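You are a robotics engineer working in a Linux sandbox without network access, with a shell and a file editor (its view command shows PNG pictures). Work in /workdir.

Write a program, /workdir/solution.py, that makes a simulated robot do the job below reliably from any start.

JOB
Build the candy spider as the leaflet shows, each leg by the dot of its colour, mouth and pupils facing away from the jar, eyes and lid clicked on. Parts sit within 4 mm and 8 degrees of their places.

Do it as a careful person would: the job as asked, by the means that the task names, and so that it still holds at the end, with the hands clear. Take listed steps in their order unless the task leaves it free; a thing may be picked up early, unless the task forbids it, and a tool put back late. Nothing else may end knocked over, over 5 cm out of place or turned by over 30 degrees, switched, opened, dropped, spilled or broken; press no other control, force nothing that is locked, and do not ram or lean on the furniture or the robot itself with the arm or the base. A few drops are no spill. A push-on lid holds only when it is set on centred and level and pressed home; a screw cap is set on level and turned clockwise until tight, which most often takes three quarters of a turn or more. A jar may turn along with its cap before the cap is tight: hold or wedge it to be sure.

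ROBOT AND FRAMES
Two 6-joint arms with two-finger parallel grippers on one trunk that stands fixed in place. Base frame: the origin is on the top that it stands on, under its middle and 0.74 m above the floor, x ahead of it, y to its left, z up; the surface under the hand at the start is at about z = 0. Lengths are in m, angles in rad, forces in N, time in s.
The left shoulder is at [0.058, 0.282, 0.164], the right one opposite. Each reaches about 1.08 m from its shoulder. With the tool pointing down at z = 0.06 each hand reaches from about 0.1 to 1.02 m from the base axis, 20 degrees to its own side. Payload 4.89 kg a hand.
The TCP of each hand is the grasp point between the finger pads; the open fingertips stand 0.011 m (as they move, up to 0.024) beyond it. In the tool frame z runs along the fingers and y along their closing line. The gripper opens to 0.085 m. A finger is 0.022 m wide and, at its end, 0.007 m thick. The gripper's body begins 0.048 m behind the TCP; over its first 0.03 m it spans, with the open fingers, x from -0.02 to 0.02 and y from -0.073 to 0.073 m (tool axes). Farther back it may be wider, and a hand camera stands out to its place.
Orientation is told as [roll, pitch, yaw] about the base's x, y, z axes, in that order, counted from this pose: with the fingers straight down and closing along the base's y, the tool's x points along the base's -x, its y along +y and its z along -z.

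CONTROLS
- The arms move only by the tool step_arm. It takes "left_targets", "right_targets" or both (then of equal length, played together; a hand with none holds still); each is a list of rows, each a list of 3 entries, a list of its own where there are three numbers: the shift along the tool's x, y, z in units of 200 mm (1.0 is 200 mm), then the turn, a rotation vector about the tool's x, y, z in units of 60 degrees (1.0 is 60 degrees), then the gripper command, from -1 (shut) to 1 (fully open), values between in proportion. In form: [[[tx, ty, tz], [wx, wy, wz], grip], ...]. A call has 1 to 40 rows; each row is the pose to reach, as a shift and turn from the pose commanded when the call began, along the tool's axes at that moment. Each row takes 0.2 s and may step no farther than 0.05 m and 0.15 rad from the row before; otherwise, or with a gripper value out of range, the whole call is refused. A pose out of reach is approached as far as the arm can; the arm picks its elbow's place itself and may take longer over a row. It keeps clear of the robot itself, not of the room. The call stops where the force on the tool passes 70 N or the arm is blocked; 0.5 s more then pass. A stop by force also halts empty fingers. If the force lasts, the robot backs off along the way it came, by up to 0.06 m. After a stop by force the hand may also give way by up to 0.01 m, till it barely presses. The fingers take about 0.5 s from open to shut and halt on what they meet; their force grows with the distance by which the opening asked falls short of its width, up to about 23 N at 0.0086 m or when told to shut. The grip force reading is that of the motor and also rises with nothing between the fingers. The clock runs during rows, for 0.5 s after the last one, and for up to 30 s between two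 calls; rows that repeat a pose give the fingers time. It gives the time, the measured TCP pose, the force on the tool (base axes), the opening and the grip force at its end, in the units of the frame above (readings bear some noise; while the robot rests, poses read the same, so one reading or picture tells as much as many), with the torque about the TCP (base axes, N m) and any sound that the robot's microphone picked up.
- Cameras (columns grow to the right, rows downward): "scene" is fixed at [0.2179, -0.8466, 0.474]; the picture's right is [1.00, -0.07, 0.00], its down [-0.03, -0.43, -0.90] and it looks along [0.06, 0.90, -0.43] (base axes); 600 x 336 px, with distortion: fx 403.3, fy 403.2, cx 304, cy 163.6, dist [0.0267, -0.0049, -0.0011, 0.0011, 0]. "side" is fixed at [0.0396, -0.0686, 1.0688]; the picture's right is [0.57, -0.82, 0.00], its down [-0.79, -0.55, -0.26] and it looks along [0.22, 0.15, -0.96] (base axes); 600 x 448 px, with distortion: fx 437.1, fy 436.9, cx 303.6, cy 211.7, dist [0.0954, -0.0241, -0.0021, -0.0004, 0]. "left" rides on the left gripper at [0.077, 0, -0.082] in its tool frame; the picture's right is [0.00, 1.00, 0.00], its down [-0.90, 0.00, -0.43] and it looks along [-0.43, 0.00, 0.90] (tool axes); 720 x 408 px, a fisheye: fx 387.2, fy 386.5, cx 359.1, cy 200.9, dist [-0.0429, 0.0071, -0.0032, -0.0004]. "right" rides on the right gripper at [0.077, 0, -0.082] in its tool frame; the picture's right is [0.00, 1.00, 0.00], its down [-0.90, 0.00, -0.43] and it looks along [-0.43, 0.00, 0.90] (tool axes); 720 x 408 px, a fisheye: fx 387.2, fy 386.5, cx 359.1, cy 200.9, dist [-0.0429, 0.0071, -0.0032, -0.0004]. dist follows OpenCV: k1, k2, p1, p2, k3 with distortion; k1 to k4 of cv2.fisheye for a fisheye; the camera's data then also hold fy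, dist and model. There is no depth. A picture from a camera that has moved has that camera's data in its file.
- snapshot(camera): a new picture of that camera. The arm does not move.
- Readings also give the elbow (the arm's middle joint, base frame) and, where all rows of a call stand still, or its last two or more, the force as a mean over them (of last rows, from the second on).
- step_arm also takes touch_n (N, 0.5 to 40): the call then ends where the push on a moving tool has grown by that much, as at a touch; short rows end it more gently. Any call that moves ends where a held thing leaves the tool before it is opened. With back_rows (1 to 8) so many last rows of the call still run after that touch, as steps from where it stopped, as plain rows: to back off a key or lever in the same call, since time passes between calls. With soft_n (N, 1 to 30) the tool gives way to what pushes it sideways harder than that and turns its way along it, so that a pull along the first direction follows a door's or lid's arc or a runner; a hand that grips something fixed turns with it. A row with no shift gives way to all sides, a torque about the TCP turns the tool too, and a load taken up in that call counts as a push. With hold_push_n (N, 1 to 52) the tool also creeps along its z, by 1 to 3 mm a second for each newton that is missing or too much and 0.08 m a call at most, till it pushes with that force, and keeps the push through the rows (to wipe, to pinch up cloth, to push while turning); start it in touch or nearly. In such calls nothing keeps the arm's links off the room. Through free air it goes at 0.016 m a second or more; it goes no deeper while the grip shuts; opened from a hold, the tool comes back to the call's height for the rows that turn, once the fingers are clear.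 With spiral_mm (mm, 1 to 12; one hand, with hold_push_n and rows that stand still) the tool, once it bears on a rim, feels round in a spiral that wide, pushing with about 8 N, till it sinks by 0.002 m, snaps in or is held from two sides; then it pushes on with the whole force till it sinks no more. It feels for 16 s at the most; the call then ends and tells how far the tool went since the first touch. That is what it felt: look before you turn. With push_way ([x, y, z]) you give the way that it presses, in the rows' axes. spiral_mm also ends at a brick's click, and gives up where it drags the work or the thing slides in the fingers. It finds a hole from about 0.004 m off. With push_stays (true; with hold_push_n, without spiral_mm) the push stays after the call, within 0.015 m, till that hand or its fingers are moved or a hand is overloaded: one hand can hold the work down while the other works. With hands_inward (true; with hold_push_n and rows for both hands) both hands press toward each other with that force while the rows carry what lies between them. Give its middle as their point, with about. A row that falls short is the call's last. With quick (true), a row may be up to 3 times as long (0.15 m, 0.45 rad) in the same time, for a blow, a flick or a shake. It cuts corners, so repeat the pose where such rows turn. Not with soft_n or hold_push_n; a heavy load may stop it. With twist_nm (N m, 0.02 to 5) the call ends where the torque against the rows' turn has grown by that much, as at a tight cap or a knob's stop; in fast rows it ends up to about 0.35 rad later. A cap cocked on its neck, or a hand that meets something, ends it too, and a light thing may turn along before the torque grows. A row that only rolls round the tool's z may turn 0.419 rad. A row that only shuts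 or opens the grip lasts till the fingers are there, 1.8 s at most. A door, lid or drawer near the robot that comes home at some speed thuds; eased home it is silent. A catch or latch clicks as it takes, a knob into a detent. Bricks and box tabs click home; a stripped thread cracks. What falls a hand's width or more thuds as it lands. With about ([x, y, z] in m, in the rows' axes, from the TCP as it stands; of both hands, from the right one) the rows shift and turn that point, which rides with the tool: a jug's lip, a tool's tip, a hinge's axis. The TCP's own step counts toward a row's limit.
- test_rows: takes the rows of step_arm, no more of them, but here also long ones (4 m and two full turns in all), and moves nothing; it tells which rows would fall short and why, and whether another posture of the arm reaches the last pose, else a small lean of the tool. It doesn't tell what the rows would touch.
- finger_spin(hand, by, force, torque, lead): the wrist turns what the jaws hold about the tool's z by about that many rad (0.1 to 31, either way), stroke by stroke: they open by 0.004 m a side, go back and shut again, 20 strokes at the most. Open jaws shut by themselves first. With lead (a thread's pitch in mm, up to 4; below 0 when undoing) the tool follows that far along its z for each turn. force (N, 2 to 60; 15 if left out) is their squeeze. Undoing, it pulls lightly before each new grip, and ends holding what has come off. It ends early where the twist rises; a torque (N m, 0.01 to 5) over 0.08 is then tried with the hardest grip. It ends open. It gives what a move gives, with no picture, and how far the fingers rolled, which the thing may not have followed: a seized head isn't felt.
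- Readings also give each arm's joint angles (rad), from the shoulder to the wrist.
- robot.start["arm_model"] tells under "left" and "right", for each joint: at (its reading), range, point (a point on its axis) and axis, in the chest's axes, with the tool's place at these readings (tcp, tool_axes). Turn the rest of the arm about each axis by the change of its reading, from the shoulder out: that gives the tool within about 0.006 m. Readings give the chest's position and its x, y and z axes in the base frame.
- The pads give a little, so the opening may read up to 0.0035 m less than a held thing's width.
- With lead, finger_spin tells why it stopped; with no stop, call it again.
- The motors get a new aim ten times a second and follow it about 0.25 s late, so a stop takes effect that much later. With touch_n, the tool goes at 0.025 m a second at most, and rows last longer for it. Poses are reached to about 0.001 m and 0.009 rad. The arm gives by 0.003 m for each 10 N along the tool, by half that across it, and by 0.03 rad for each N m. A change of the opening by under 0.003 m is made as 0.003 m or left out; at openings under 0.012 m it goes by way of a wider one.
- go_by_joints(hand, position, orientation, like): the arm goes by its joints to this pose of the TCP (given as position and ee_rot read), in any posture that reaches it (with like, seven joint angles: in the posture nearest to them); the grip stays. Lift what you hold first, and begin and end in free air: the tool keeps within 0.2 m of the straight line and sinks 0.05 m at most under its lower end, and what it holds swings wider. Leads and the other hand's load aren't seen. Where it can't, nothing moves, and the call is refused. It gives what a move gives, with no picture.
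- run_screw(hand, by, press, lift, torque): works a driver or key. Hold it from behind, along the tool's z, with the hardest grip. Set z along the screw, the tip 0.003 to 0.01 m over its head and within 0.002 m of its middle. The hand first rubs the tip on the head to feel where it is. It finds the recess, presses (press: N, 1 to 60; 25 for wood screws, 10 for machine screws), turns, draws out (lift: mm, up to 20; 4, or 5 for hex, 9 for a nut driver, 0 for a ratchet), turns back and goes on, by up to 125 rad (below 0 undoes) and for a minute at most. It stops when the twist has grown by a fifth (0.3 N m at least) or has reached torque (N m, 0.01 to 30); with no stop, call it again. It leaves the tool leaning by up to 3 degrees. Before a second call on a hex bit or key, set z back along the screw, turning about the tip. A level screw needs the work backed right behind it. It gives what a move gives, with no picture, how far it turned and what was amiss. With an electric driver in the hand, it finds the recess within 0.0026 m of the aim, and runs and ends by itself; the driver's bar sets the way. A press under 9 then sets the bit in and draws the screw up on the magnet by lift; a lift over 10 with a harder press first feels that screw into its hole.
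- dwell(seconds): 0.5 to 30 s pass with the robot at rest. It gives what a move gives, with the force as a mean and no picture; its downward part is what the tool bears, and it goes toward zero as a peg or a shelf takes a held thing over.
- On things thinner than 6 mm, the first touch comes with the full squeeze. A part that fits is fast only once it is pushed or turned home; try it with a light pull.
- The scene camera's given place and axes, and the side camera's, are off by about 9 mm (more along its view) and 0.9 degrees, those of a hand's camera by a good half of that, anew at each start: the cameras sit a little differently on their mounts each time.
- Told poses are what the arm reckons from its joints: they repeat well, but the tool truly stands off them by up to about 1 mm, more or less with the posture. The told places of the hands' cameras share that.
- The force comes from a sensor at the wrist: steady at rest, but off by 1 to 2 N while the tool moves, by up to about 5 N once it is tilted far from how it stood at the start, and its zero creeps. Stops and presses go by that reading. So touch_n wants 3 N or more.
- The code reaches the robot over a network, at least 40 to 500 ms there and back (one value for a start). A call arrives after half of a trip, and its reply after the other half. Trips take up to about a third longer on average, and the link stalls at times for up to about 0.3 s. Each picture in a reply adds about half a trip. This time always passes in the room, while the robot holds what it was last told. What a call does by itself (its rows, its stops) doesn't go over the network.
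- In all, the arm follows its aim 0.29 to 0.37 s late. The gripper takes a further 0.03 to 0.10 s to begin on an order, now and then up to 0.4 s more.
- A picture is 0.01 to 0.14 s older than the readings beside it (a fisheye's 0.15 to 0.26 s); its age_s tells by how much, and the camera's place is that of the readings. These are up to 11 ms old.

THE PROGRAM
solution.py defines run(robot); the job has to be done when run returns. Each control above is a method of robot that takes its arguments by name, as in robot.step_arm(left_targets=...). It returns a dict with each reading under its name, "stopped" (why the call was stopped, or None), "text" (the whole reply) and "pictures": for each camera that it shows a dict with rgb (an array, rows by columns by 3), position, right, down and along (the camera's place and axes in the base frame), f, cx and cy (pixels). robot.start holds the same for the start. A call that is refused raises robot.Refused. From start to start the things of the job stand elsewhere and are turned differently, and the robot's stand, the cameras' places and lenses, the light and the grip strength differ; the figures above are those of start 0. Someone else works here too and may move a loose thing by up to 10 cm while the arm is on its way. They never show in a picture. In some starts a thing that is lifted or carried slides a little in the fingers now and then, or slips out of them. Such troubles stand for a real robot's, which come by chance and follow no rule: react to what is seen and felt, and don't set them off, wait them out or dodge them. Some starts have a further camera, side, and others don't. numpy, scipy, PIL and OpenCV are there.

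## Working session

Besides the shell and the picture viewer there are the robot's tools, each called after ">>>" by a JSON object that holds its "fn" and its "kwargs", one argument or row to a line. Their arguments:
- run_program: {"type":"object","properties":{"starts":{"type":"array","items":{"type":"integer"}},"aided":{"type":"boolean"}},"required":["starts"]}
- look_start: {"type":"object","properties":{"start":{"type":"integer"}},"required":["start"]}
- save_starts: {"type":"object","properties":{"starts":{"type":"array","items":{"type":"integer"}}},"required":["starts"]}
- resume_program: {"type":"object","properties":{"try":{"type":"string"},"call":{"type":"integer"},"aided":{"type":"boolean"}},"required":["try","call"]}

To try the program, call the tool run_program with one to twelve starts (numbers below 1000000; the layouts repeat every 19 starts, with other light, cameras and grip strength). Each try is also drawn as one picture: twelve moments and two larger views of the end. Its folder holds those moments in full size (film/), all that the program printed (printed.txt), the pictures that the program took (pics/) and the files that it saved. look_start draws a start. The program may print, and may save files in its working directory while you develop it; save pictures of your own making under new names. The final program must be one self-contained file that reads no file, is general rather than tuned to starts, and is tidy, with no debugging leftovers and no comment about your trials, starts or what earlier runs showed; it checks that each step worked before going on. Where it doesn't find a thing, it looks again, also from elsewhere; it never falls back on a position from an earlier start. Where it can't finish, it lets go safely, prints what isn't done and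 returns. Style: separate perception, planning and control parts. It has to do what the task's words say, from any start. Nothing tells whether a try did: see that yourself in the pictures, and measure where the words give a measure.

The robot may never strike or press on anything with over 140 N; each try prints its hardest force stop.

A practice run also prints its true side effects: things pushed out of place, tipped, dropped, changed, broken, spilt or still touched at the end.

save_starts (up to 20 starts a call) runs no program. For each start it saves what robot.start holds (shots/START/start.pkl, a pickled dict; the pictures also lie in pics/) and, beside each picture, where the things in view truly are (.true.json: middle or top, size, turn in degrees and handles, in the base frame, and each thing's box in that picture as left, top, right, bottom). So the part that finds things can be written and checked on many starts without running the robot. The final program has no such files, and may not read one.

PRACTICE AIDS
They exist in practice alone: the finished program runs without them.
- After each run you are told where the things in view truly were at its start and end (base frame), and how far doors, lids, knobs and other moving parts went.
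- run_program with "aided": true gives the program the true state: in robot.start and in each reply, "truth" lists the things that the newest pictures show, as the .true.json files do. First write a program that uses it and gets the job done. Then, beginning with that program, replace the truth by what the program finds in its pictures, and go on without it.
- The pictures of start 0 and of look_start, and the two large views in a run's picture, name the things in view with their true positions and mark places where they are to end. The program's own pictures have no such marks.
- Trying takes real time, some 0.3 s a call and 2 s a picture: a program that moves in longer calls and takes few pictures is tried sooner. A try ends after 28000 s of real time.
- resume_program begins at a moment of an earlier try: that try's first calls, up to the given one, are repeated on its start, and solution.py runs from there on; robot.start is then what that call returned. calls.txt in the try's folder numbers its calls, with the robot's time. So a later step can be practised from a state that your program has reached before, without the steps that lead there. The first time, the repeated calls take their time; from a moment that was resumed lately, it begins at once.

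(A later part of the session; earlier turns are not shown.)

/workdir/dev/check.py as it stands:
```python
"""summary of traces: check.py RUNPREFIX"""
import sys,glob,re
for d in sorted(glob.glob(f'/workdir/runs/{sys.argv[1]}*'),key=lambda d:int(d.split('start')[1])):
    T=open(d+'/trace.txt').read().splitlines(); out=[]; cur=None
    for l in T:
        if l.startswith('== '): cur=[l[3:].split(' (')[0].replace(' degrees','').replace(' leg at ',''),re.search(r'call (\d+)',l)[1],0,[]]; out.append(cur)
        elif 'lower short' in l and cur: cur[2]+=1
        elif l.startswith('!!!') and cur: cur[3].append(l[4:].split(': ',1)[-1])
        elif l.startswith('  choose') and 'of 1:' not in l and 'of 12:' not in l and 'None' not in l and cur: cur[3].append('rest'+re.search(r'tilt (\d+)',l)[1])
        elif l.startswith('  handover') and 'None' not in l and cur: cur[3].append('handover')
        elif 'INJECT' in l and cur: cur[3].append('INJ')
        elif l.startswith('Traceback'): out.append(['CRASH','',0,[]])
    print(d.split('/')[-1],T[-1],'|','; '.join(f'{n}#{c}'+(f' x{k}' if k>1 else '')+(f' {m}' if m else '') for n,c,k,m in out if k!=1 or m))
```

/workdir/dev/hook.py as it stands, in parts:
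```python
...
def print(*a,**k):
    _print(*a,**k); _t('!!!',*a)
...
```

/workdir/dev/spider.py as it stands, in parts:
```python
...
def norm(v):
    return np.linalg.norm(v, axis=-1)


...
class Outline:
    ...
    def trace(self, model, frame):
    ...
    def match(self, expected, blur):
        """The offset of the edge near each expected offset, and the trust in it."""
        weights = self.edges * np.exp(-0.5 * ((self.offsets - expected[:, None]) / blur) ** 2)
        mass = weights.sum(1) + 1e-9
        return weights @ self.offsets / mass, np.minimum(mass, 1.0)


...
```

>>> {"fn": "run_program", "kwargs": {
  "starts": [127,128,129,130,131,132,133,134,135,136,137,138],
  "aided": true
}}

```text
start 127: the program ran to its end; ended at 1095 s after 446 calls; force stops 0; side effects: none; picture: runs/029_start127/film.png
truly, at the start (base frame, m): spider body middle [0.368, -0.11, 0.017], turned -90.0 degrees; long spider leg middle [0.264, 0.12, 0.051], turned 90.0 degrees; short spider leg middle [0.264, -0.33, 0.044], turned -90.0 degrees; short spider leg middle [0.324, -0.33, 0.044], turned -90.0 degrees; long spider leg middle [0.324, 0.12, 0.051], turned 90.0 degrees; long spider leg middle [0.384, 0.12, 0.051], turned 90.0 degrees; short spider leg middle [0.384, -0.33, 0.044], turned -90.0 degrees; short spider leg middle [0.444, -0.33, 0.044], turned -90.0 degrees; long spider leg middle [0.444, 0.12, 0.051], turned 90.0 degrees; spider head middle [0.222, 0.243, 0.04], turned 162.0 degrees; globe jar middle [0.487, -0.487, 0.044], turned 149.0 degrees; googly eye middle [0.387, 0.225, 0.017], turned 165.0 degrees; googly eye middle [0.444, 0.382, 0.011], turned -170.0 degrees; cobweb lid middle [0.288, -0.495, 0.014], turned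 5.0 degrees; candy spider leaflet middle [0.644, -0.11, 0.133], turned -90.0 degrees; spider board middle [0.374, -0.11, 0.014], turned -90.0 degrees
truly, at the end (base frame, m): spider body middle [0.369, -0.11, 0.017], turned -90.0 degrees; long spider leg middle [0.29, -0.057, 0.051], turned 141.0 degrees; short spider leg middle [0.333, -0.04, 0.044], turned 107.0 degrees; short spider leg middle [0.333, -0.18, 0.044], turned -107.0 degrees; long spider leg middle [0.418, -0.162, 0.051], turned -39.0 degrees; long spider leg middle [0.418, -0.057, 0.051], turned 39.0 degrees; short spider leg middle [0.375, -0.18, 0.044], turned -73.0 degrees; short spider leg middle [0.375, -0.04, 0.044], turned 73.0 degrees; long spider leg middle [0.29, -0.162, 0.051], turned -141.0 degrees; spider head middle [0.29, -0.11, 0.046], turned -90.0 degrees; globe jar middle [0.432, -0.11, 0.05], turned 146.0 degrees; googly eye middle [0.287, -0.097, 0.083], turned -90.0 degrees; googly eye middle [0.287, -0.123, 0.083], turned -90.0 degrees; cobweb lid middle [0.433, -0.11, 0.087], turned 82.0 degrees

start 128: the program ran to its end; ended at 1047 s after 460 calls; force stops 0; side effects: none; picture: runs/029_start128/film.png
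truly, at the start (base frame, m): spider body middle [0.319, -0.06, 0.017], turned -90.0 degrees; long spider leg middle [0.214, 0.17, 0.051], turned 90.0 degrees; short spider leg middle [0.214, -0.28, 0.044], turned -90.0 degrees; short spider leg middle [0.274, -0.28, 0.044], turned -90.0 degrees; long spider leg middle [0.274, 0.17, 0.051], turned 90.0 degrees; long spider leg middle [0.334, 0.17, 0.051], turned 90.0 degrees; short spider leg middle [0.334, -0.28, 0.044], turned -90.0 degrees; short spider leg middle [0.394, -0.28, 0.044], turned -90.0 degrees; long spider leg middle [0.394, 0.17, 0.051], turned 90.0 degrees; spider head middle [0.153, 0.248, 0.034], turned 66.0 degrees; globe jar middle [0.446, -0.434, 0.044], turned 149.0 degrees; googly eye middle [0.327, 0.418, 0.011], turned 68.0 degrees; googly eye middle [0.45, 0.285, 0.017], turned 77.0 degrees; cobweb lid middle [0.281, -0.418, 0.014], turned -70.0 degrees; candy spider leaflet middle [0.596, -0.104, 0.133], turned -90.0 degrees
truly, at the end (base frame, m): spider body middle [0.319, -0.06, 0.017], turned -90.0 degrees; long spider leg middle [0.239, -0.008, 0.051], turned 142.0 degrees; short spider leg middle [0.283, 0.01, 0.044], turned 107.0 degrees; short spider leg middle [0.283, -0.13, 0.044], turned -107.0 degrees; long spider leg middle [0.369, -0.112, 0.051], turned -39.0 degrees; long spider leg middle [0.368, -0.008, 0.051], turned 39.0 degrees; short spider leg middle [0.326, -0.13, 0.044], turned -73.0 degrees; short spider leg middle [0.326, 0.01, 0.044], turned 73.0 degrees; long spider leg middle [0.24, -0.112, 0.051], turned -141.0 degrees; spider head middle [0.24, -0.06, 0.046], turned -90.0 degrees; globe jar middle [0.382, -0.06, 0.05], turned 143.0 degrees; googly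 eye middle [0.237, -0.047, 0.083], turned -90.0 degrees; googly eye middle [0.237, -0.073, 0.083], turned -90.0 degrees; cobweb lid middle [0.382, -0.06, 0.086], turned -109.0 degrees

start 129: the program ran to its end; ended at 1129 s after 412 calls; force stops 0; side effects: none; picture: runs/029_start129/film.png
truly, at the start (base frame, m): spider body middle [0.368, -0.01, 0.017], turned -90.0 degrees; long spider leg middle [0.264, 0.22, 0.051], turned 90.0 degrees; short spider leg middle [0.264, -0.23, 0.044], turned -90.0 degrees; short spider leg middle [0.324, -0.23, 0.044], turned -90.0 degrees; long spider leg middle [0.324, 0.22, 0.051], turned 90.0 degrees; long spider leg middle [0.384, 0.22, 0.051], turned 90.0 degrees; short spider leg middle [0.384, -0.23, 0.044], turned -90.0 degrees; short spider leg middle [0.444, -0.23, 0.044], turned -90.0 degrees; long spider leg middle [0.444, 0.22, 0.051], turned 90.0 degrees; spider head middle [0.175, 0.281, 0.034], turned 92.0 degrees; globe jar middle [0.448, -0.382, 0.044], turned -36.0 degrees; googly eye middle [0.355, 0.298, 0.017], turned 19.0 degrees; googly eye middle [0.511, 0.27, 0.017], turned -159.0 degrees; cobweb lid middle [0.301, -0.445, 0.013], turned -176.0 degrees; candy spider leaflet middle [0.644, -0.01, 0.133], turned -90.0 degrees; spider board middle [0.374, -0.01, 0.014], turned -90.0 degrees
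truly, at the end (base frame, m): spider body middle [0.369, -0.01, 0.017], turned -90.0 degrees; long spider leg middle [0.29, 0.042, 0.051], turned 141.0 degrees; short spider leg middle [0.332, 0.06, 0.044], turned 107.0 degrees; short spider leg middle [0.333, -0.08, 0.044], turned -107.0 degrees; long spider leg middle [0.418, -0.062, 0.051], turned -39.0 degrees; long spider leg middle [0.418, 0.043, 0.051], turned 39.0 degrees; short spider leg middle [0.375, -0.08, 0.044], turned -73.0 degrees; short spider leg middle [0.375, 0.06, 0.044], turned 73.0 degrees; long spider leg middle [0.29, -0.062, 0.051], turned -141.0 degrees; spider head middle [0.29, -0.01, 0.046], turned -90.0 degrees; globe jar middle [0.433, -0.01, 0.05], turned 66.0 degrees; googly eye middle [0.287, -0.023, 0.083], turned -90.0 degrees; googly eye middle [0.287, 0.003, 0.083], turned -89.0 degrees; cobweb lid middle [0.433, -0.01, 0.086], turned -164.0 degrees

start 130: the program ran to its end; ended at 1328 s after 496 calls; force stops 0; side effects: none; picture: runs/029_start130/film.png
truly, at the start (base frame, m): spider body middle [0.318, -0.01, 0.017], turned -90.0 degrees; long spider leg middle [0.214, 0.22, 0.051], turned 90.0 degrees; short spider leg middle [0.214, -0.23, 0.044], turned -90.0 degrees; short spider leg middle [0.274, -0.23, 0.044], turned -90.0 degrees; long spider leg middle [0.274, 0.22, 0.051], turned 90.0 degrees; long spider leg middle [0.334, 0.22, 0.051], turned 90.0 degrees; short spider leg middle [0.334, -0.23, 0.044], turned -90.0 degrees; short spider leg middle [0.394, -0.23, 0.044], turned -90.0 degrees; long spider leg middle [0.394, 0.22, 0.051], turned 90.0 degrees; spider head middle [0.056, 0.231, 0.034], turned -9.0 degrees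; globe jar middle [0.448, -0.248, 0.044], turned -9.0 degrees; googly eye middle [0.301, 0.431, 0.011], turned 50.0 degrees; googly eye middle [0.405, 0.393, 0.017], turned -14.0 degrees; cobweb lid middle [0.26, -0.314, 0.014], turned -81.0 degrees; candy spider leaflet middle [0.594, -0.01, 0.133], turned -90.0 degrees; spider board middle [0.324, -0.01, 0.014], turned -90.0 degrees
truly, at the end (base frame, m): spider body middle [0.319, -0.01, 0.017], turned -90.0 degrees; long spider leg middle [0.239, -0.062, 0.051], turned -141.0 degrees; short spider leg middle [0.283, 0.06, 0.044], turned 107.0 degrees; short spider leg middle [0.283, -0.08, 0.044], turned -107.0 degrees; long spider leg middle [0.239, 0.042, 0.051], turned 141.0 degrees; long spider leg middle [0.368, 0.042, 0.051], turned 39.0 degrees; short spider leg middle [0.326, -0.08, 0.044], turned -73.0 degrees; short spider leg middle [0.325, 0.06, 0.044], turned 73.0 degrees; long spider leg middle [0.368, -0.062, 0.051], turned -39.0 degrees; spider head middle [0.24, -0.01, 0.046], turned -90.0 degrees; globe jar middle [0.383, -0.01, 0.05], turned -29.0 degrees; googly eye middle [0.237, 0.002, 0.083], turned -90.0 degrees; googly eye middle [0.237, -0.023, 0.083], turned -90.0 degrees; cobweb lid middle [0.383, -0.01, 0.086], turned 15.0 degrees
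right eye: the eye left the fingers

start 131: the program ran to its end; ended at 945 s after 406 calls; force stops 0; side effects: none; picture: runs/029_start131/film.png
truly, at the start (base frame, m): spider body middle [0.368, -0.06, 0.017], turned -90.0 degrees; long spider leg middle [0.264, 0.17, 0.051], turned 90.0 degrees; short spider leg middle [0.264, -0.28, 0.044], turned -90.0 degrees; short spider leg middle [0.324, -0.28, 0.044], turned -90.0 degrees; long spider leg middle [0.324, 0.17, 0.051], turned 90.0 degrees; long spider leg middle [0.384, 0.17, 0.051], turned 90.0 degrees; short spider leg middle [0.384, -0.28, 0.044], turned -90.0 degrees; short spider leg middle [0.444, -0.28, 0.044], turned -90.0 degrees; long spider leg middle [0.444, 0.17, 0.051], turned 90.0 degrees; spider head middle [0.283, 0.353, 0.04], turned 119.0 degrees; globe jar middle [0.452, -0.382, 0.044], turned 146.0 degrees; googly eye middle [0.401, 0.327, 0.017], turned 144.0 degrees; googly eye middle [0.458, 0.277, 0.017], turned -95.0 degrees; cobweb lid middle [0.329, -0.384, 0.014], turned -84.0 degrees; candy spider leaflet middle [0.646, 0.015, 0.133], turned -90.0 degrees
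truly, at the end (base frame, m): spider body middle [0.369, -0.06, 0.017], turned -90.0 degrees; long spider leg middle [0.29, -0.007, 0.051], turned 140.0 degrees; short spider leg middle [0.333, 0.01, 0.044], turned 107.0 degrees; short spider leg middle [0.333, -0.13, 0.044], turned -107.0 degrees; long spider leg middle [0.418, -0.112, 0.051], turned -39.0 degrees; long spider leg middle [0.418, -0.008, 0.051], turned 39.0 degrees; short spider leg middle [0.375, -0.13, 0.044], turned -73.0 degrees; short spider leg middle [0.376, 0.01, 0.044], turned 73.0 degrees; long spider leg middle [0.29, -0.112, 0.051], turned -141.0 degrees; spider head middle [0.29, -0.06, 0.046], turned -90.0 degrees; globe jar middle [0.432, -0.06, 0.05], turned -34.0 degrees; googly eye middle [0.287, -0.047, 0.083], turned -90.0 degrees; googly eye middle [0.287, -0.073, 0.083], turned -91.0 degrees; cobweb lid middle [0.432, -0.06, 0.086], turned 135.0 degrees

start 132: the program ran to its end; ended at 1076 s after 435 calls; force stops 0; side effects: none; picture: runs/029_start132/film.png
truly, at the start (base frame, m): spider body middle [0.368, 0.04, 0.017], turned -90.0 degrees; long spider leg middle [0.264, 0.27, 0.051], turned 90.0 degrees; short spider leg middle [0.264, -0.18, 0.044], turned -90.0 degrees; short spider leg middle [0.324, -0.18, 0.044], turned -90.0 degrees; long spider leg middle [0.324, 0.27, 0.051], turned 90.0 degrees; long spider leg middle [0.384, 0.27, 0.051], turned 90.0 degrees; short spider leg middle [0.384, -0.18, 0.044], turned -90.0 degrees; short spider leg middle [0.444, -0.18, 0.044], turned -90.0 degrees; long spider leg middle [0.444, 0.27, 0.051], turned 90.0 degrees; spider head middle [0.136, 0.287, 0.034], turned 129.0 degrees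; globe jar middle [0.436, -0.389, 0.044], turned 162.0 degrees; googly eye middle [0.426, 0.354, 0.017], turned -50.0 degrees; googly eye middle [0.488, 0.319, 0.017], turned 14.0 degrees; cobweb lid middle [0.32, -0.272, 0.014], turned 134.0 degrees; candy spider leaflet middle [0.644, 0.04, 0.133], turned -90.0 degrees; spider board middle [0.374, 0.04, 0.014], turned -90.0 degrees
truly, at the end (base frame, m): spider body middle [0.369, 0.04, 0.017], turned -90.0 degrees; long spider leg middle [0.29, 0.092, 0.051], turned 141.0 degrees; short spider leg middle [0.333, 0.11, 0.044], turned 107.0 degrees; short spider leg middle [0.333, -0.03, 0.044], turned -107.0 degrees; long spider leg middle [0.419, -0.012, 0.051], turned -39.0 degrees; long spider leg middle [0.419, 0.092, 0.051], turned 39.0 degrees; short spider leg middle [0.376, -0.03, 0.044], turned -73.0 degrees; short spider leg middle [0.375, 0.11, 0.044], turned 73.0 degrees; long spider leg middle [0.29, -0.012, 0.051], turned -141.0 degrees; spider head middle [0.29, 0.04, 0.046], turned -90.0 degrees; globe jar middle [0.432, 0.04, 0.05], turned 143.0 degrees; googly eye middle [0.287, 0.053, 0.083], turned -90.0 degrees; googly eye middle [0.287, 0.027, 0.083], turned -90.0 degrees; cobweb lid middle [0.432, 0.04, 0.086], turned -143.0 degrees

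start 133: the program ran to its end; ended at 983 s after 421 calls; force stops 0; side effects: none; picture: runs/029_start133/film.png
truly, at the start (base frame, m): spider body middle [0.318, -0.01, 0.017], turned -90.0 degrees; long spider leg middle [0.214, 0.22, 0.051], turned 90.0 degrees; short spider leg middle [0.214, -0.23, 0.044], turned -90.0 degrees; short spider leg middle [0.274, -0.23, 0.044], turned -90.0 degrees; long spider leg middle [0.274, 0.22, 0.051], turned 90.0 degrees; long spider leg middle [0.334, 0.22, 0.051], turned 90.0 degrees; short spider leg middle [0.334, -0.23, 0.044], turned -90.0 degrees; short spider leg middle [0.394, -0.23, 0.044], turned -90.0 degrees; long spider leg middle [0.394, 0.22, 0.051], turned 90.0 degrees; spider head middle [0.078, 0.231, 0.034], turned 85.0 degrees; globe jar middle [0.473, -0.291, 0.044], turned 74.0 degrees; googly eye middle [0.307, 0.376, 0.017], turned 139.0 degrees; googly eye middle [0.42, 0.363, 0.017], turned 137.0 degrees; cobweb lid middle [0.269, -0.36, 0.014], turned -90.0 degrees; candy spider leaflet middle [0.594, -0.01, 0.133], turned -90.0 degrees
truly, at the end (base frame, m): spider body middle [0.319, -0.01, 0.017], turned -90.0 degrees; long spider leg middle [0.24, 0.042, 0.051], turned 141.0 degrees; short spider leg middle [0.283, 0.06, 0.044], turned 107.0 degrees; short spider leg middle [0.283, -0.08, 0.044], turned -107.0 degrees; long spider leg middle [0.368, -0.063, 0.051], turned -39.0 degrees; long spider leg middle [0.369, 0.043, 0.051], turned 39.0 degrees; short spider leg middle [0.326, -0.08, 0.044], turned -73.0 degrees; short spider leg middle [0.326, 0.06, 0.044], turned 73.0 degrees; long spider leg middle [0.24, -0.062, 0.051], turned -141.0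 degrees; spider head middle [0.24, -0.01, 0.046], turned -90.0 degrees; globe jar middle [0.383, -0.01, 0.05], turned -32.0 degrees; googly eye middle [0.237, -0.023, 0.083], turned -90.0 degrees; googly eye middle [0.237, 0.003, 0.083], turned -91.0 degrees; cobweb lid middle [0.382, -0.01, 0.087], turned -103.0 degrees

start 134: the program ran to its end; ended at 1001 s after 402 calls; force stops 0; side effects: none; picture: runs/029_start134/film.png
truly, at the start (base frame, m): spider body middle [0.368, -0.01, 0.017], turned -90.0 degrees; long spider leg middle [0.264, 0.22, 0.051], turned 90.0 degrees; short spider leg middle [0.264, -0.23, 0.044], turned -90.0 degrees; short spider leg middle [0.324, -0.23, 0.044], turned -90.0 degrees; long spider leg middle [0.324, 0.22, 0.051], turned 90.0 degrees; long spider leg middle [0.384, 0.22, 0.051], turned 90.0 degrees; short spider leg middle [0.384, -0.23, 0.044], turned -90.0 degrees; short spider leg middle [0.444, -0.23, 0.044], turned -90.0 degrees; long spider leg middle [0.444, 0.22, 0.051], turned 90.0 degrees; spider head middle [0.222, 0.32, 0.04], turned 91.0 degrees; globe jar middle [0.514, -0.291, 0.044], turned 14.0 degrees; googly eye middle [0.39, 0.412, 0.017], turned 73.0 degrees; googly eye middle [0.531, 0.327, 0.017], turned 179.0 degrees; cobweb lid middle [0.338, -0.415, 0.014], turned 50.0 degrees; candy spider leaflet middle [0.644, -0.01, 0.133], turned -90.0 degrees; spider board middle [0.374, -0.01, 0.014], turned -90.0 degrees
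truly, at the end (base frame, m): spider body middle [0.369, -0.01, 0.017], turned -90.0 degrees; long spider leg middle [0.289, 0.043, 0.051], turned 141.0 degrees; short spider leg middle [0.333, 0.06, 0.044], turned 107.0 degrees; short spider leg middle [0.333, -0.08, 0.044], turned -107.0 degrees; long spider leg middle [0.419, -0.062, 0.051], turned -39.0 degrees; long spider leg middle [0.419, 0.042, 0.051], turned 39.0 degrees; short spider leg middle [0.375, -0.08, 0.044], turned -73.0 degrees; short spider leg middle [0.376, 0.06, 0.044], turned 73.0 degrees; long spider leg middle [0.289, -0.062, 0.051], turned -141.0 degrees; spider head middle [0.29, -0.01, 0.046], turned -91.0 degrees; globe jar middle [0.433, -0.01, 0.05], turned 71.0 degrees; googly eye middle [0.287, 0.003, 0.083], turned -91.0 degrees; googly eye middle [0.287, -0.022, 0.083], turned -89.0 degrees; cobweb lid middle [0.433, -0.01, 0.086], turned 15.0 degrees

start 135: the program ran to its end; ended at 1181 s after 502 calls; force stops 0; side effects: none; picture: runs/029_start135/film.png
truly, at the start (base frame, m): spider body middle [0.319, -0.11, 0.017], turned -90.0 degrees; long spider leg middle [0.214, 0.12, 0.051], turned 90.0 degrees; short spider leg middle [0.214, -0.33, 0.044], turned -90.0 degrees; short spider leg middle [0.274, -0.33, 0.044], turned -90.0 degrees; long spider leg middle [0.274, 0.12, 0.051], turned 90.0 degrees; long spider leg middle [0.334, 0.12, 0.051], turned 90.0 degrees; short spider leg middle [0.334, -0.33, 0.044], turned -90.0 degrees; short spider leg middle [0.394, -0.33, 0.044], turned -90.0 degrees; long spider leg middle [0.394, 0.12, 0.051], turned 90.0 degrees; spider head middle [0.277, 0.256, 0.04], turned -80.0 degrees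; globe jar middle [0.395, -0.496, 0.044], turned 125.0 degrees; googly eye middle [0.352, 0.208, 0.017], turned -130.0 degrees; googly eye middle [0.482, 0.159, 0.017], turned 65.0 degrees; cobweb lid middle [0.242, -0.446, 0.014], turned -143.0 degrees; candy spider leaflet middle [0.594, -0.11, 0.133], turned -90.0 degrees
truly, at the end (base frame, m): spider body middle [0.318, -0.109, 0.017], turned -89.0 degrees; long spider leg middle [0.238, -0.058, 0.051], turned 142.0 degrees; short spider leg middle [0.281, -0.039, 0.044], turned 108.0 degrees; short spider leg middle [0.283, -0.179, 0.044], turned -106.0 degrees; long spider leg middle [0.368, -0.16, 0.051], turned -38.0 degrees; long spider leg middle [0.367, -0.056, 0.051], turned 40.0 degrees; short spider leg middle [0.326, -0.179, 0.044], turned -72.0 degrees; short spider leg middle [0.324, -0.039, 0.044], turned 74.0 degrees; long spider leg middle [0.24, -0.162, 0.051], turned -140.0 degrees; spider head middle [0.239, -0.11, 0.046], turned -89.0 degrees; globe jar middle [0.381, -0.108, 0.05], turned 124.0 degrees; googly eye middle [0.237, -0.123, 0.083], turned -89.0 degrees; googly eye middle [0.236, -0.097, 0.083], turned -89.0 degrees; cobweb lid middle [0.381, -0.108, 0.086], turned -38.0 degrees
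first look: the right camera doesn't show the body's dots where they were

start 136: the program ran to its end; ended at 973 s after 408 calls; force stops 0; side effects: none; picture: runs/029_start136/film.png
truly, at the start (base frame, m): spider body middle [0.318, -0.06, 0.017], turned -90.0 degrees; long spider leg middle [0.214, 0.17, 0.051], turned 90.0 degrees; short spider leg middle [0.214, -0.28, 0.044], turned -90.0 degrees; short spider leg middle [0.274, -0.28, 0.044], turned -90.0 degrees; long spider leg middle [0.274, 0.17, 0.051], turned 90.0 degrees; long spider leg middle [0.334, 0.17, 0.051], turned 90.0 degrees; short spider leg middle [0.334, -0.28, 0.044], turned -90.0 degrees; short spider leg middle [0.394, -0.28, 0.044], turned -90.0 degrees; long spider leg middle [0.394, 0.17, 0.051], turned 90.0 degrees; spider head middle [0.153, 0.25, 0.034], turned -41.0 degrees; globe jar middle [0.415, -0.442, 0.044], turned -108.0 degrees; googly eye middle [0.344, 0.342, 0.017], turned 132.0 degrees; googly eye middle [0.457, 0.323, 0.017], turned -97.0 degrees; cobweb lid middle [0.265, -0.436, 0.014], turned 14.0 degrees; candy spider leaflet middle [0.594, -0.06, 0.133], turned -90.0 degrees; spider board middle [0.324, -0.06, 0.014], turned -90.0 degrees
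truly, at the end (base frame, m): spider body middle [0.319, -0.06, 0.017], turned -90.0 degrees; long spider leg middle [0.24, -0.008, 0.051], turned 141.0 degrees; short spider leg middle [0.283, 0.01, 0.044], turned 107.0 degrees; short spider leg middle [0.283, -0.13, 0.044], turned -107.0 degrees; long spider leg middle [0.368, -0.112, 0.051], turned -39.0 degrees; long spider leg middle [0.369, -0.008, 0.051], turned 39.0 degrees; short spider leg middle [0.325, -0.13, 0.044], turned -73.0 degrees; short spider leg middle [0.326, 0.01, 0.044], turned 73.0 degrees; long spider leg middle [0.239, -0.112, 0.051], turned -141.0 degrees; spider head middle [0.24, -0.06, 0.046], turned -90.0 degrees; globe jar middle [0.382, -0.06, 0.05], turned 177.0 degrees; googly eye middle [0.237, -0.073, 0.083], turned -91.0 degrees; googly eye middle [0.237, -0.047, 0.083], turned -89.0 degrees; cobweb lid middle [0.382, -0.06, 0.086], turned 93.0 degrees

start 137: the program ran to its end; ended at 1017 s after 441 calls; force stops 0; side effects: none; picture: runs/029_start137/film.png
truly, at the start (base frame, m): spider body middle [0.368, -0.06, 0.017], turned -90.0 degrees; long spider leg middle [0.264, 0.17, 0.051], turned 90.0 degrees; short spider leg middle [0.264, -0.28, 0.044], turned -90.0 degrees; short spider leg middle [0.324, -0.28, 0.044], turned -90.0 degrees; long spider leg middle [0.324, 0.17, 0.051], turned 90.0 degrees; long spider leg middle [0.384, 0.17, 0.051], turned 90.0 degrees; short spider leg middle [0.384, -0.28, 0.044], turned -90.0 degrees; short spider leg middle [0.444, -0.28, 0.044], turned -90.0 degrees; long spider leg middle [0.444, 0.17, 0.051], turned 90.0 degrees; spider head middle [0.232, 0.293, 0.029], turned -100.0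 degrees; globe jar middle [0.461, -0.44, 0.044], turned 28.0 degrees; googly eye middle [0.367, 0.313, 0.017], turned 47.0 degrees; googly eye middle [0.507, 0.348, 0.017], turned 90.0 degrees; cobweb lid middle [0.298, -0.391, 0.014], turned 50.0 degrees; candy spider leaflet middle [0.644, -0.06, 0.133], turned -90.0 degrees; spider board middle [0.374, -0.06, 0.014], turned -90.0 degrees
truly, at the end (base frame, m): spider body middle [0.369, -0.06, 0.017], turned -90.0 degrees; long spider leg middle [0.29, -0.008, 0.051], turned 141.0 degrees; short spider leg middle [0.333, 0.01, 0.044], turned 107.0 degrees; short spider leg middle [0.333, -0.13, 0.044], turned -107.0 degrees; long spider leg middle [0.419, -0.112, 0.051], turned -39.0 degrees; long spider leg middle [0.419, -0.008, 0.051], turned 39.0 degrees; short spider leg middle [0.375, -0.13, 0.044], turned -73.0 degrees; short spider leg middle [0.376, 0.01, 0.044], turned 73.0 degrees; long spider leg middle [0.29, -0.112, 0.051], turned -141.0 degrees; spider head middle [0.29, -0.06, 0.046], turned -90.0 degrees; globe jar middle [0.433, -0.06, 0.05], turned 108.0 degrees; googly eye middle [0.287, -0.073, 0.083], turned -91.0 degrees; googly eye middle [0.287, -0.047, 0.083], turned -91.0 degrees; cobweb lid middle [0.432, -0.06, 0.087], turned 71.0 degrees

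start 138: the program ran to its end; ended at 1325 s after 452 calls; force stops 0; side effects: none; picture: runs/029_start138/film.png
truly, at the start (base frame, m): spider body middle [0.318, -0.06, 0.017], turned -90.0 degrees; long spider leg middle [0.214, 0.17, 0.051], turned 90.0 degrees; short spider leg middle [0.214, -0.28, 0.044], turned -90.0 degrees; short spider leg middle [0.274, -0.28, 0.044], turned -90.0 degrees; long spider leg middle [0.274, 0.17, 0.051], turned 90.0 degrees; long spider leg middle [0.334, 0.17, 0.051], turned 90.0 degrees; short spider leg middle [0.334, -0.28, 0.044], turned -90.0 degrees; short spider leg middle [0.394, -0.28, 0.044], turned -90.0 degrees; long spider leg middle [0.394, 0.17, 0.051], turned 90.0 degrees; spider head middle [0.202, 0.322, 0.04], turned -100.0 degrees; globe jar middle [0.445, -0.439, 0.044], turned -103.0 degrees; googly eye middle [0.305, 0.306, 0.017], turned -117.0 degrees; googly eye middle [0.387, 0.363, 0.017], turned 51.0 degrees; cobweb lid middle [0.286, -0.484, 0.014], turned -9.0 degrees; candy spider leaflet middle [0.594, -0.06, 0.133], turned -90.0 degrees; spider board middle [0.324, -0.06, 0.014], turned -90.0 degrees
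truly, at the end (base frame, m): spider body middle [0.319, -0.06, 0.017], turned -90.0 degrees; long spider leg middle [0.24, -0.008, 0.051], turned 141.0 degrees; short spider leg middle [0.283, 0.01, 0.044], turned 107.0 degrees; short spider leg middle [0.283, -0.13, 0.044], turned -107.0 degrees; long spider leg middle [0.369, -0.112, 0.051], turned -39.0 degrees; long spider leg middle [0.368, -0.008, 0.051], turned 39.0 degrees; short spider leg middle [0.325, -0.13, 0.044], turned -73.0 degrees; short spider leg middle [0.326, 0.01, 0.044], turned 73.0 degrees; long spider leg middle [0.24, -0.112, 0.051], turned -141.0 degrees; spider head middle [0.24, -0.06, 0.046], turned -90.0 degrees; globe jar middle [0.383, -0.06, 0.05], turned 124.0 degrees; googly eye middle [0.237, -0.073, 0.083], turned -89.0 degrees; googly eye middle [0.237, -0.048, 0.083], turned -90.0 degrees; cobweb lid middle [0.383, -0.06, 0.086], turned -21.0 degrees
```

```bash
cd /workdir && ./py dev/check.py 029; grep -v "^    #" runs/029_start135/trace.txt | head -40 | cut -c1-190
```

```text
029_start127 END 446 866s | left eye#312 ['rest0']
029_start128 END 460 857s | orange-107#135 x3; right eye#377 ['rest90']; right eye#398 ['rest0']
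029_start129 END 412 872s | 
029_start130 END 496 986s | head#286 ['rest0']; head#307 x2; right eye#384 ['the eye left the fingers']; right eye#441 ['rest0']
029_start131 END 406 775s | 
029_start132 END 435 843s | head#286 ['rest0']
029_start133 END 421 797s | 
029_start134 END 402 811s | 
029_start135 END 502 942s | head#354 x2; right eye#437 ['rest0']
029_start136 END 408 785s | 
029_start137 END 441 820s | head#290 ['rest103']; head#309 ['rest0']
029_start138 END 452 964s | head#285 ['rest0']
  locate body [14] at [ 0.3164 -0.1106  0.017 ] tilt 0 s0.85 m1.51 ERR [-2.6 -0.6 -0. ] yaw 0.3 tilt 0.1/0 0.4s
  locate body [3] at [0.3791 0.6556 0.0171] tilt 0 s0.07 m-0.06 ERR [ 60.1 765.6   0.1] yaw 10.6 tilt 0.0/0 0.1s
  locate body [3] at [0.5589 0.5869 0.0171] tilt 0 s0.06 m0.35 ERR [239.9 696.9   0.1] yaw -69.3 tilt 0.0/0 0.1s
!!! first look: the right camera doesn't show the body's dots where they were
  locate body [49] at [ 0.3734 -0.0631  0.0169] tilt 0 s0.86 m1.70 ERR [-2.6 -0.1 -0.1] yaw 0.0 tilt 0.0/0 0.1s
  locate body [38] at [0.3808 0.6539 0.0171] tilt 0 s0.08 m-0.03 ERR [  4.8 716.9   0.1] yaw 11.9 tilt 0.0/0 0.1s
  locate body [38] at [0.557  0.5972 0.017 ] tilt 0 s0.04 m0.36 ERR [181.  660.2   0. ] yaw 117.3 tilt 0.0/0 0.1s
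  locate jar [47, 53, 49] at [ 0.3964 -0.5018  0.0365] tilt 109 s0.43 m0.72 ERR [ 1.4 -5.8 -7.5] tilt 108.7/0 1.7s
  locate lid [53, 47, 49] at [ 0.2418 -0.4452  0.0135] tilt 0 s0.89 m1.63 ERR [-0.2  0.8 -0.5] tilt 0.0/0 0.9s
  locate head [40, 44, 42] at [0.277  0.2567 0.0396] tilt 0 s0.74 m0.96 ERR [ 0.   0.7 -0.4] yaw -1.5 tilt 0.0/0 0.9s
  locate eye [40, 38, 42] at [0.3524 0.2079 0.0154] tilt 102 s0.69 m0.96 ERR [ 0.4 -0.1 -1.6] yaw -52.4 tilt 102.1/0 0.8s
  locate eye [40, 38, 49] at [0.4821 0.1596 0.0167] tilt 105 s0.69 m0.88 ERR [ 0.1  0.6 -0.3] yaw 5.8 tilt 104.8/0 0.4s
== jar (call 88, 235s)
  choose body of 1: right cl [-0. -1. -0.] po [ 0.  0. -1.] at [-0.062  0.     0.004] open 0.077 goal [ 0.304 -0.11   0.028] tilt 0 0.0s
  confirm body [93] d [-1.4 -0.3  0.1] s0.91 ERR [-0.9  0.4  0.4] yaw -0.3 tilt 0.2/0
  locate body [114] at [ 0.3171 -0.1088  0.0172] tilt 0 s0.84 m1.53 ERR [-0.9  0.2  0.2] yaw -0.2 tilt 0.1/0 0.1s
  locate body [102] at [0.3865 0.6398 0.0171] tilt 0 s0.06 m-0.05 ERR [ 68.5 748.8   0.1] yaw 3.0 tilt 0.0/0 0.2s
  locate jar [120, 122, 124] at [ 0.395  -0.4955  0.044 ] tilt 0 s0.56 m0.88 ERR [-0.   0.5  0. ] tilt 0.1/0 1.9s
  locate jar [120, 122, 124] at [ 0.371  -0.3503  0.0443] tilt 0 s0.33 m0.35 ERR [-24.  145.7   0.3] tilt 0.0/0 0.9s
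  choose jar of 12: right cl [ 0.5  -0.87  0.  ] po [ 0.  0. -1.] at [0.    0.    0.051] open 0.082 goal [ 0.381 -0.108  0.012] tilt 0 0.1s
  confirm jar [128] d [ 1.1 -0.1 -0.3] s0.53 ERR [ 1.   0.5 -0.3] tilt 0.2/0
  register d [0.5 0. ] r 0.02 s0.85 others [-0.3 -0. ] ERR [-0.4  0.2  0.2] yaw -0.1 tilt 0.0/0
  refit jar [135, 136] d [-0.4 -0.2  0.5] r [ 0.3 -0.7  0. ] s0.55 ERR [ 0.3 -0.1  0.4] tilt 0.8/0
  misfit jar 4.3mm 0.8deg tip [1.  1.  4.3] rot [ 0.5 -0.6  0.2]
  lower short 1.0 1.9s
  register d [ 0.1 -0.1] r -0.04 s0.85 others [-0.3 -0.4] ERR [-0.2  0.2  0.2] yaw -0.2 tilt 0.1/0
  refit jar [140, 141] d [-0.9  1.4 -0.2] r [-2.5  1.5  0. ] s0.41 ERR [ 0.  -2.2 -0.1] tilt 3.4/0
  misfit jar 2.2mm 3.4deg tip [-2.1  0.1 -0.2] rot [-2.8  1.9  0.3]
  register d [-0.2  0.1] r 0.07 s0.85 others [-0.4 -0.1] ERR [-0.4  0.3  0.2] yaw -0.1 tilt 0.1/0
  refit jar [144, 145] d [-1.1 -0.4 -0.8] r [-0.1  4.3 -0.1] s0.48 ERR [-1.  -0.1 -0.7] tilt 4.3/0
  misfit jar 1.4mm 4.3deg tip [-3.9 -0.4 -0.7] rot [-0.1  4.3 -0.1]
== lid (call 145, 339s)
  locate lid [149, 151, 154] at [ 0.2423 -0.4456  0.0137] tilt 0 s0.88 m1.51 ERR [ 0.3  0.4 -0.3] tilt 0.0/0 0.8s
  choose lid of 12: right cl [-0.5   0.87  0.  ] po [ 0.22  0.13 -0.97] at [-0.004 -0.002  0.026] open 0.070 goal [ 0.381 -0.108  0.079] tilt 0 0.2s
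  confirm lid [158] d [ 0.1 -0.  -0.1] s0.86 ERR [ 0.3  0.4 -0.4] tilt 0.0/0
  register d [-0.3 -0.8] r 0.04 s0.86 others [-0.8 -0.9] ERR [-0.7 -0.5  0.2] yaw -0.1 tilt 0.2/0
  refit lid [166, 167] d [ 0.5  0.3 -0.1] r [ 0. -0. -0.] s0.58 ERR [0.1 0.4 0.5] tilt 0.2/0
  misfit lid 4.2mm 0.1deg tip [-0.3  0.4  4.2] rot [-0.1  0.  -0.4]
  lower short 1.2 2.3s
  register d [-0.2  0.1] r 0.09 s0.85 others [-1.4 -0.4] ERR [-0.9 -0.3  0.2] yaw 0.0 tilt 0.2/0
```

View /workdir/runs/029_start135/film.png

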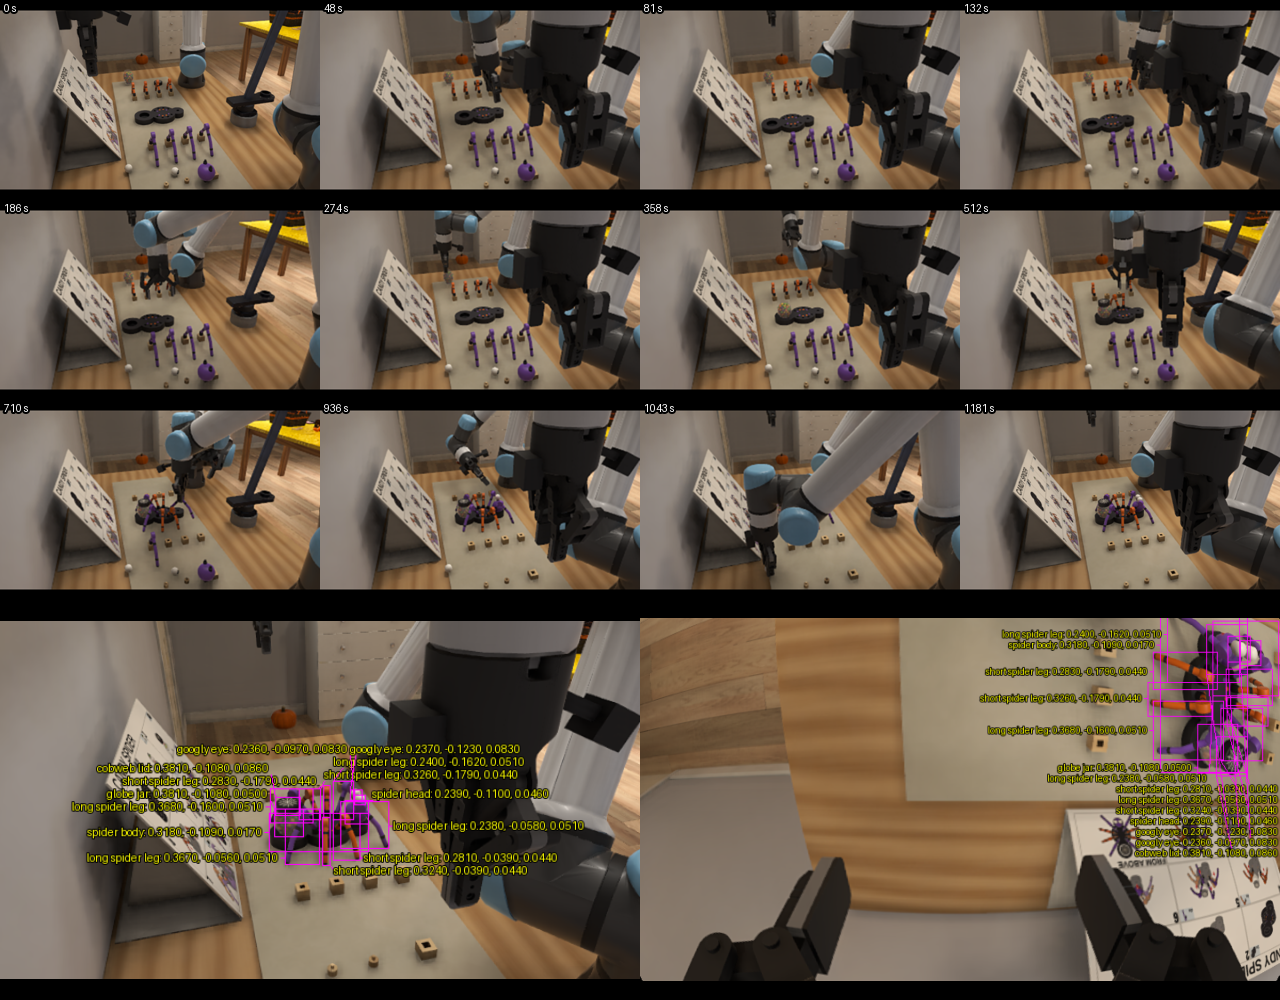

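```bash
cd /workdir && cat > dev/merit.py <<'EOF'
import glob,re,sys,numpy as np,collections
D=collections.defaultdict(list)
for f in glob.glob('/workdir/runs/02[2-9]*/trace.txt')+glob.glob('/workdir/runs/03*/trace.txt'):
    first=True
    for l in open(f):
        if l.startswith('== '): first=False
        m=re.match(r'  (locate) ([a-z ]+) \[([\d, ]+)\].* s(\d\.\d+) m(-?\d\.\d+).*ERR \[([^\]]*)\]',l)
        if m:
            e=np.linalg.norm(np.array(m[6].split(),float)); v=[int(x) for x in m[3].split(',')]
            fn='far' if v!=sorted(v) or first else 'close'
            D[m[2].split()[-1],fn,'true' if e<6 else 'near' if e<25 else 'false'].append((float(m[4]),float(m[5])))
for k in sorted(D):
    a=np.array(D[k]); s=np.sort(a[:,0]); m=np.sort(a[:,1])
    print(k,len(a),*(('s',s[:6],'m',m[:6]) if k[2]!='false' else ('s',s[-6:],'m',m[-6:])))
EOF
python dev/merit.py
```

```text
('body', 'close', 'false') 1 s [0.06] m [-0.05]
('body', 'close', 'true') 3 s [0.84 0.87 0.9 ] m [1.52 1.53 1.83]
('body', 'far', 'false') 14 s [0.08 0.08 0.11 0.12 0.17 0.18] m [0.13 0.27 0.3  0.31 0.35 0.36]
('body', 'far', 'near') 23 s [0.12 0.6  0.65 0.67 0.67 0.76] m [0.5  1.02 1.08 1.21 1.22 1.24]
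('body', 'far', 'true') 33 s [0.61 0.67 0.71 0.73 0.76 0.76] m [1.2  1.23 1.35 1.35 1.36 1.36]
('eye', 'close', 'false') 194 s [0.43 0.45 0.47 0.47 0.5  0.52] m [0.54 0.56 0.56 0.56 0.57 0.58]
('eye', 'close', 'near') 9 s [0.2  0.2  0.27 0.27 0.29 0.3 ] m [0.2  0.24 0.29 0.3  0.33 0.37]
('eye', 'close', 'true') 229 s [0.24 0.29 0.35 0.43 0.54 0.56] m [0.02 0.3  0.38 0.58 0.62 0.65]
('eye', 'far', 'false') 32 s [0.36 0.36 0.38 0.41 0.42 0.43] m [0.41 0.42 0.42 0.43 0.46 0.48]
('eye', 'far', 'true') 98 s [0.52 0.54 0.54 0.55 0.56 0.56] m [0.57 0.58 0.58 0.59 0.65 0.65]
('head', 'close', 'false') 3 s [0.02 0.03 0.03] m [-0.34 -0.28 -0.2 ]
('head', 'close', 'true') 84 s [0.38 0.4  0.41 0.44 0.44 0.44] m [0.54 0.56 0.67 0.67 0.71 0.73]
('head', 'far', 'true') 50 s [0.32 0.4  0.41 0.45 0.47 0.49] m [0.29 0.53 0.54 0.6  0.62 0.62]
('jar', 'close', 'false') 18 s [0.26 0.27 0.28 0.33 0.35 0.37] m [0.24 0.29 0.34 0.35 0.43 0.44]
('jar', 'close', 'near') 5 s [0.27 0.33 0.39 0.43 0.53] m [0.35 0.58 0.6  0.61 0.63]
('jar', 'close', 'true') 78 s [0.34 0.34 0.36 0.36 0.36 0.36] m [0.5  0.56 0.58 0.59 0.6  0.6 ]
('jar', 'far', 'near') 17 s [0.36 0.38 0.39 0.39 0.4  0.4 ] m [0.58 0.62 0.62 0.63 0.65 0.66]
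('jar', 'far', 'true') 31 s [0.37 0.39 0.43 0.44 0.44 0.44] m [0.63 0.64 0.65 0.67 0.68 0.69]
('leg', 'close', 'false') 21 s [0.16 0.2  0.2  0.23 0.27 0.31] m [0.06 0.09 0.1  0.13 0.14 0.15]
('leg', 'close', 'near') 6 s [0.11 0.12 0.12 0.16 0.16 0.2 ] m [0.   0.01 0.02 0.08 0.17 0.19]
('leg', 'close', 'true') 45 s [0.43 0.44 0.6  0.6  0.61 0.61] m [0.43 0.44 0.82 0.83 0.84 0.84]
('leg', 'far', 'false') 11 s [0.21 0.21 0.21 0.22 0.22 0.28] m [0.13 0.13 0.14 0.17 0.17 0.19]
('leg', 'far', 'near') 3 s [0.09 0.1  0.17] m [-0.03  0.    0.16]
('lid', 'close', 'false') 4 s [0.05 0.05 0.23 0.26] m [-0.11 -0.04  0.26  0.32]
('lid', 'close', 'near') 1 s [0.1] m [0.01]
('lid', 'close', 'true') 64 s [0.31 0.31 0.55 0.56 0.57 0.61] m [0.09 0.09 0.85 0.86 0.89 0.9 ]
('lid', 'far', 'true') 48 s [0.69 0.69 0.7  0.71 0.73 0.74] m [0.15 0.35 0.39 0.45 0.51 0.53]
```

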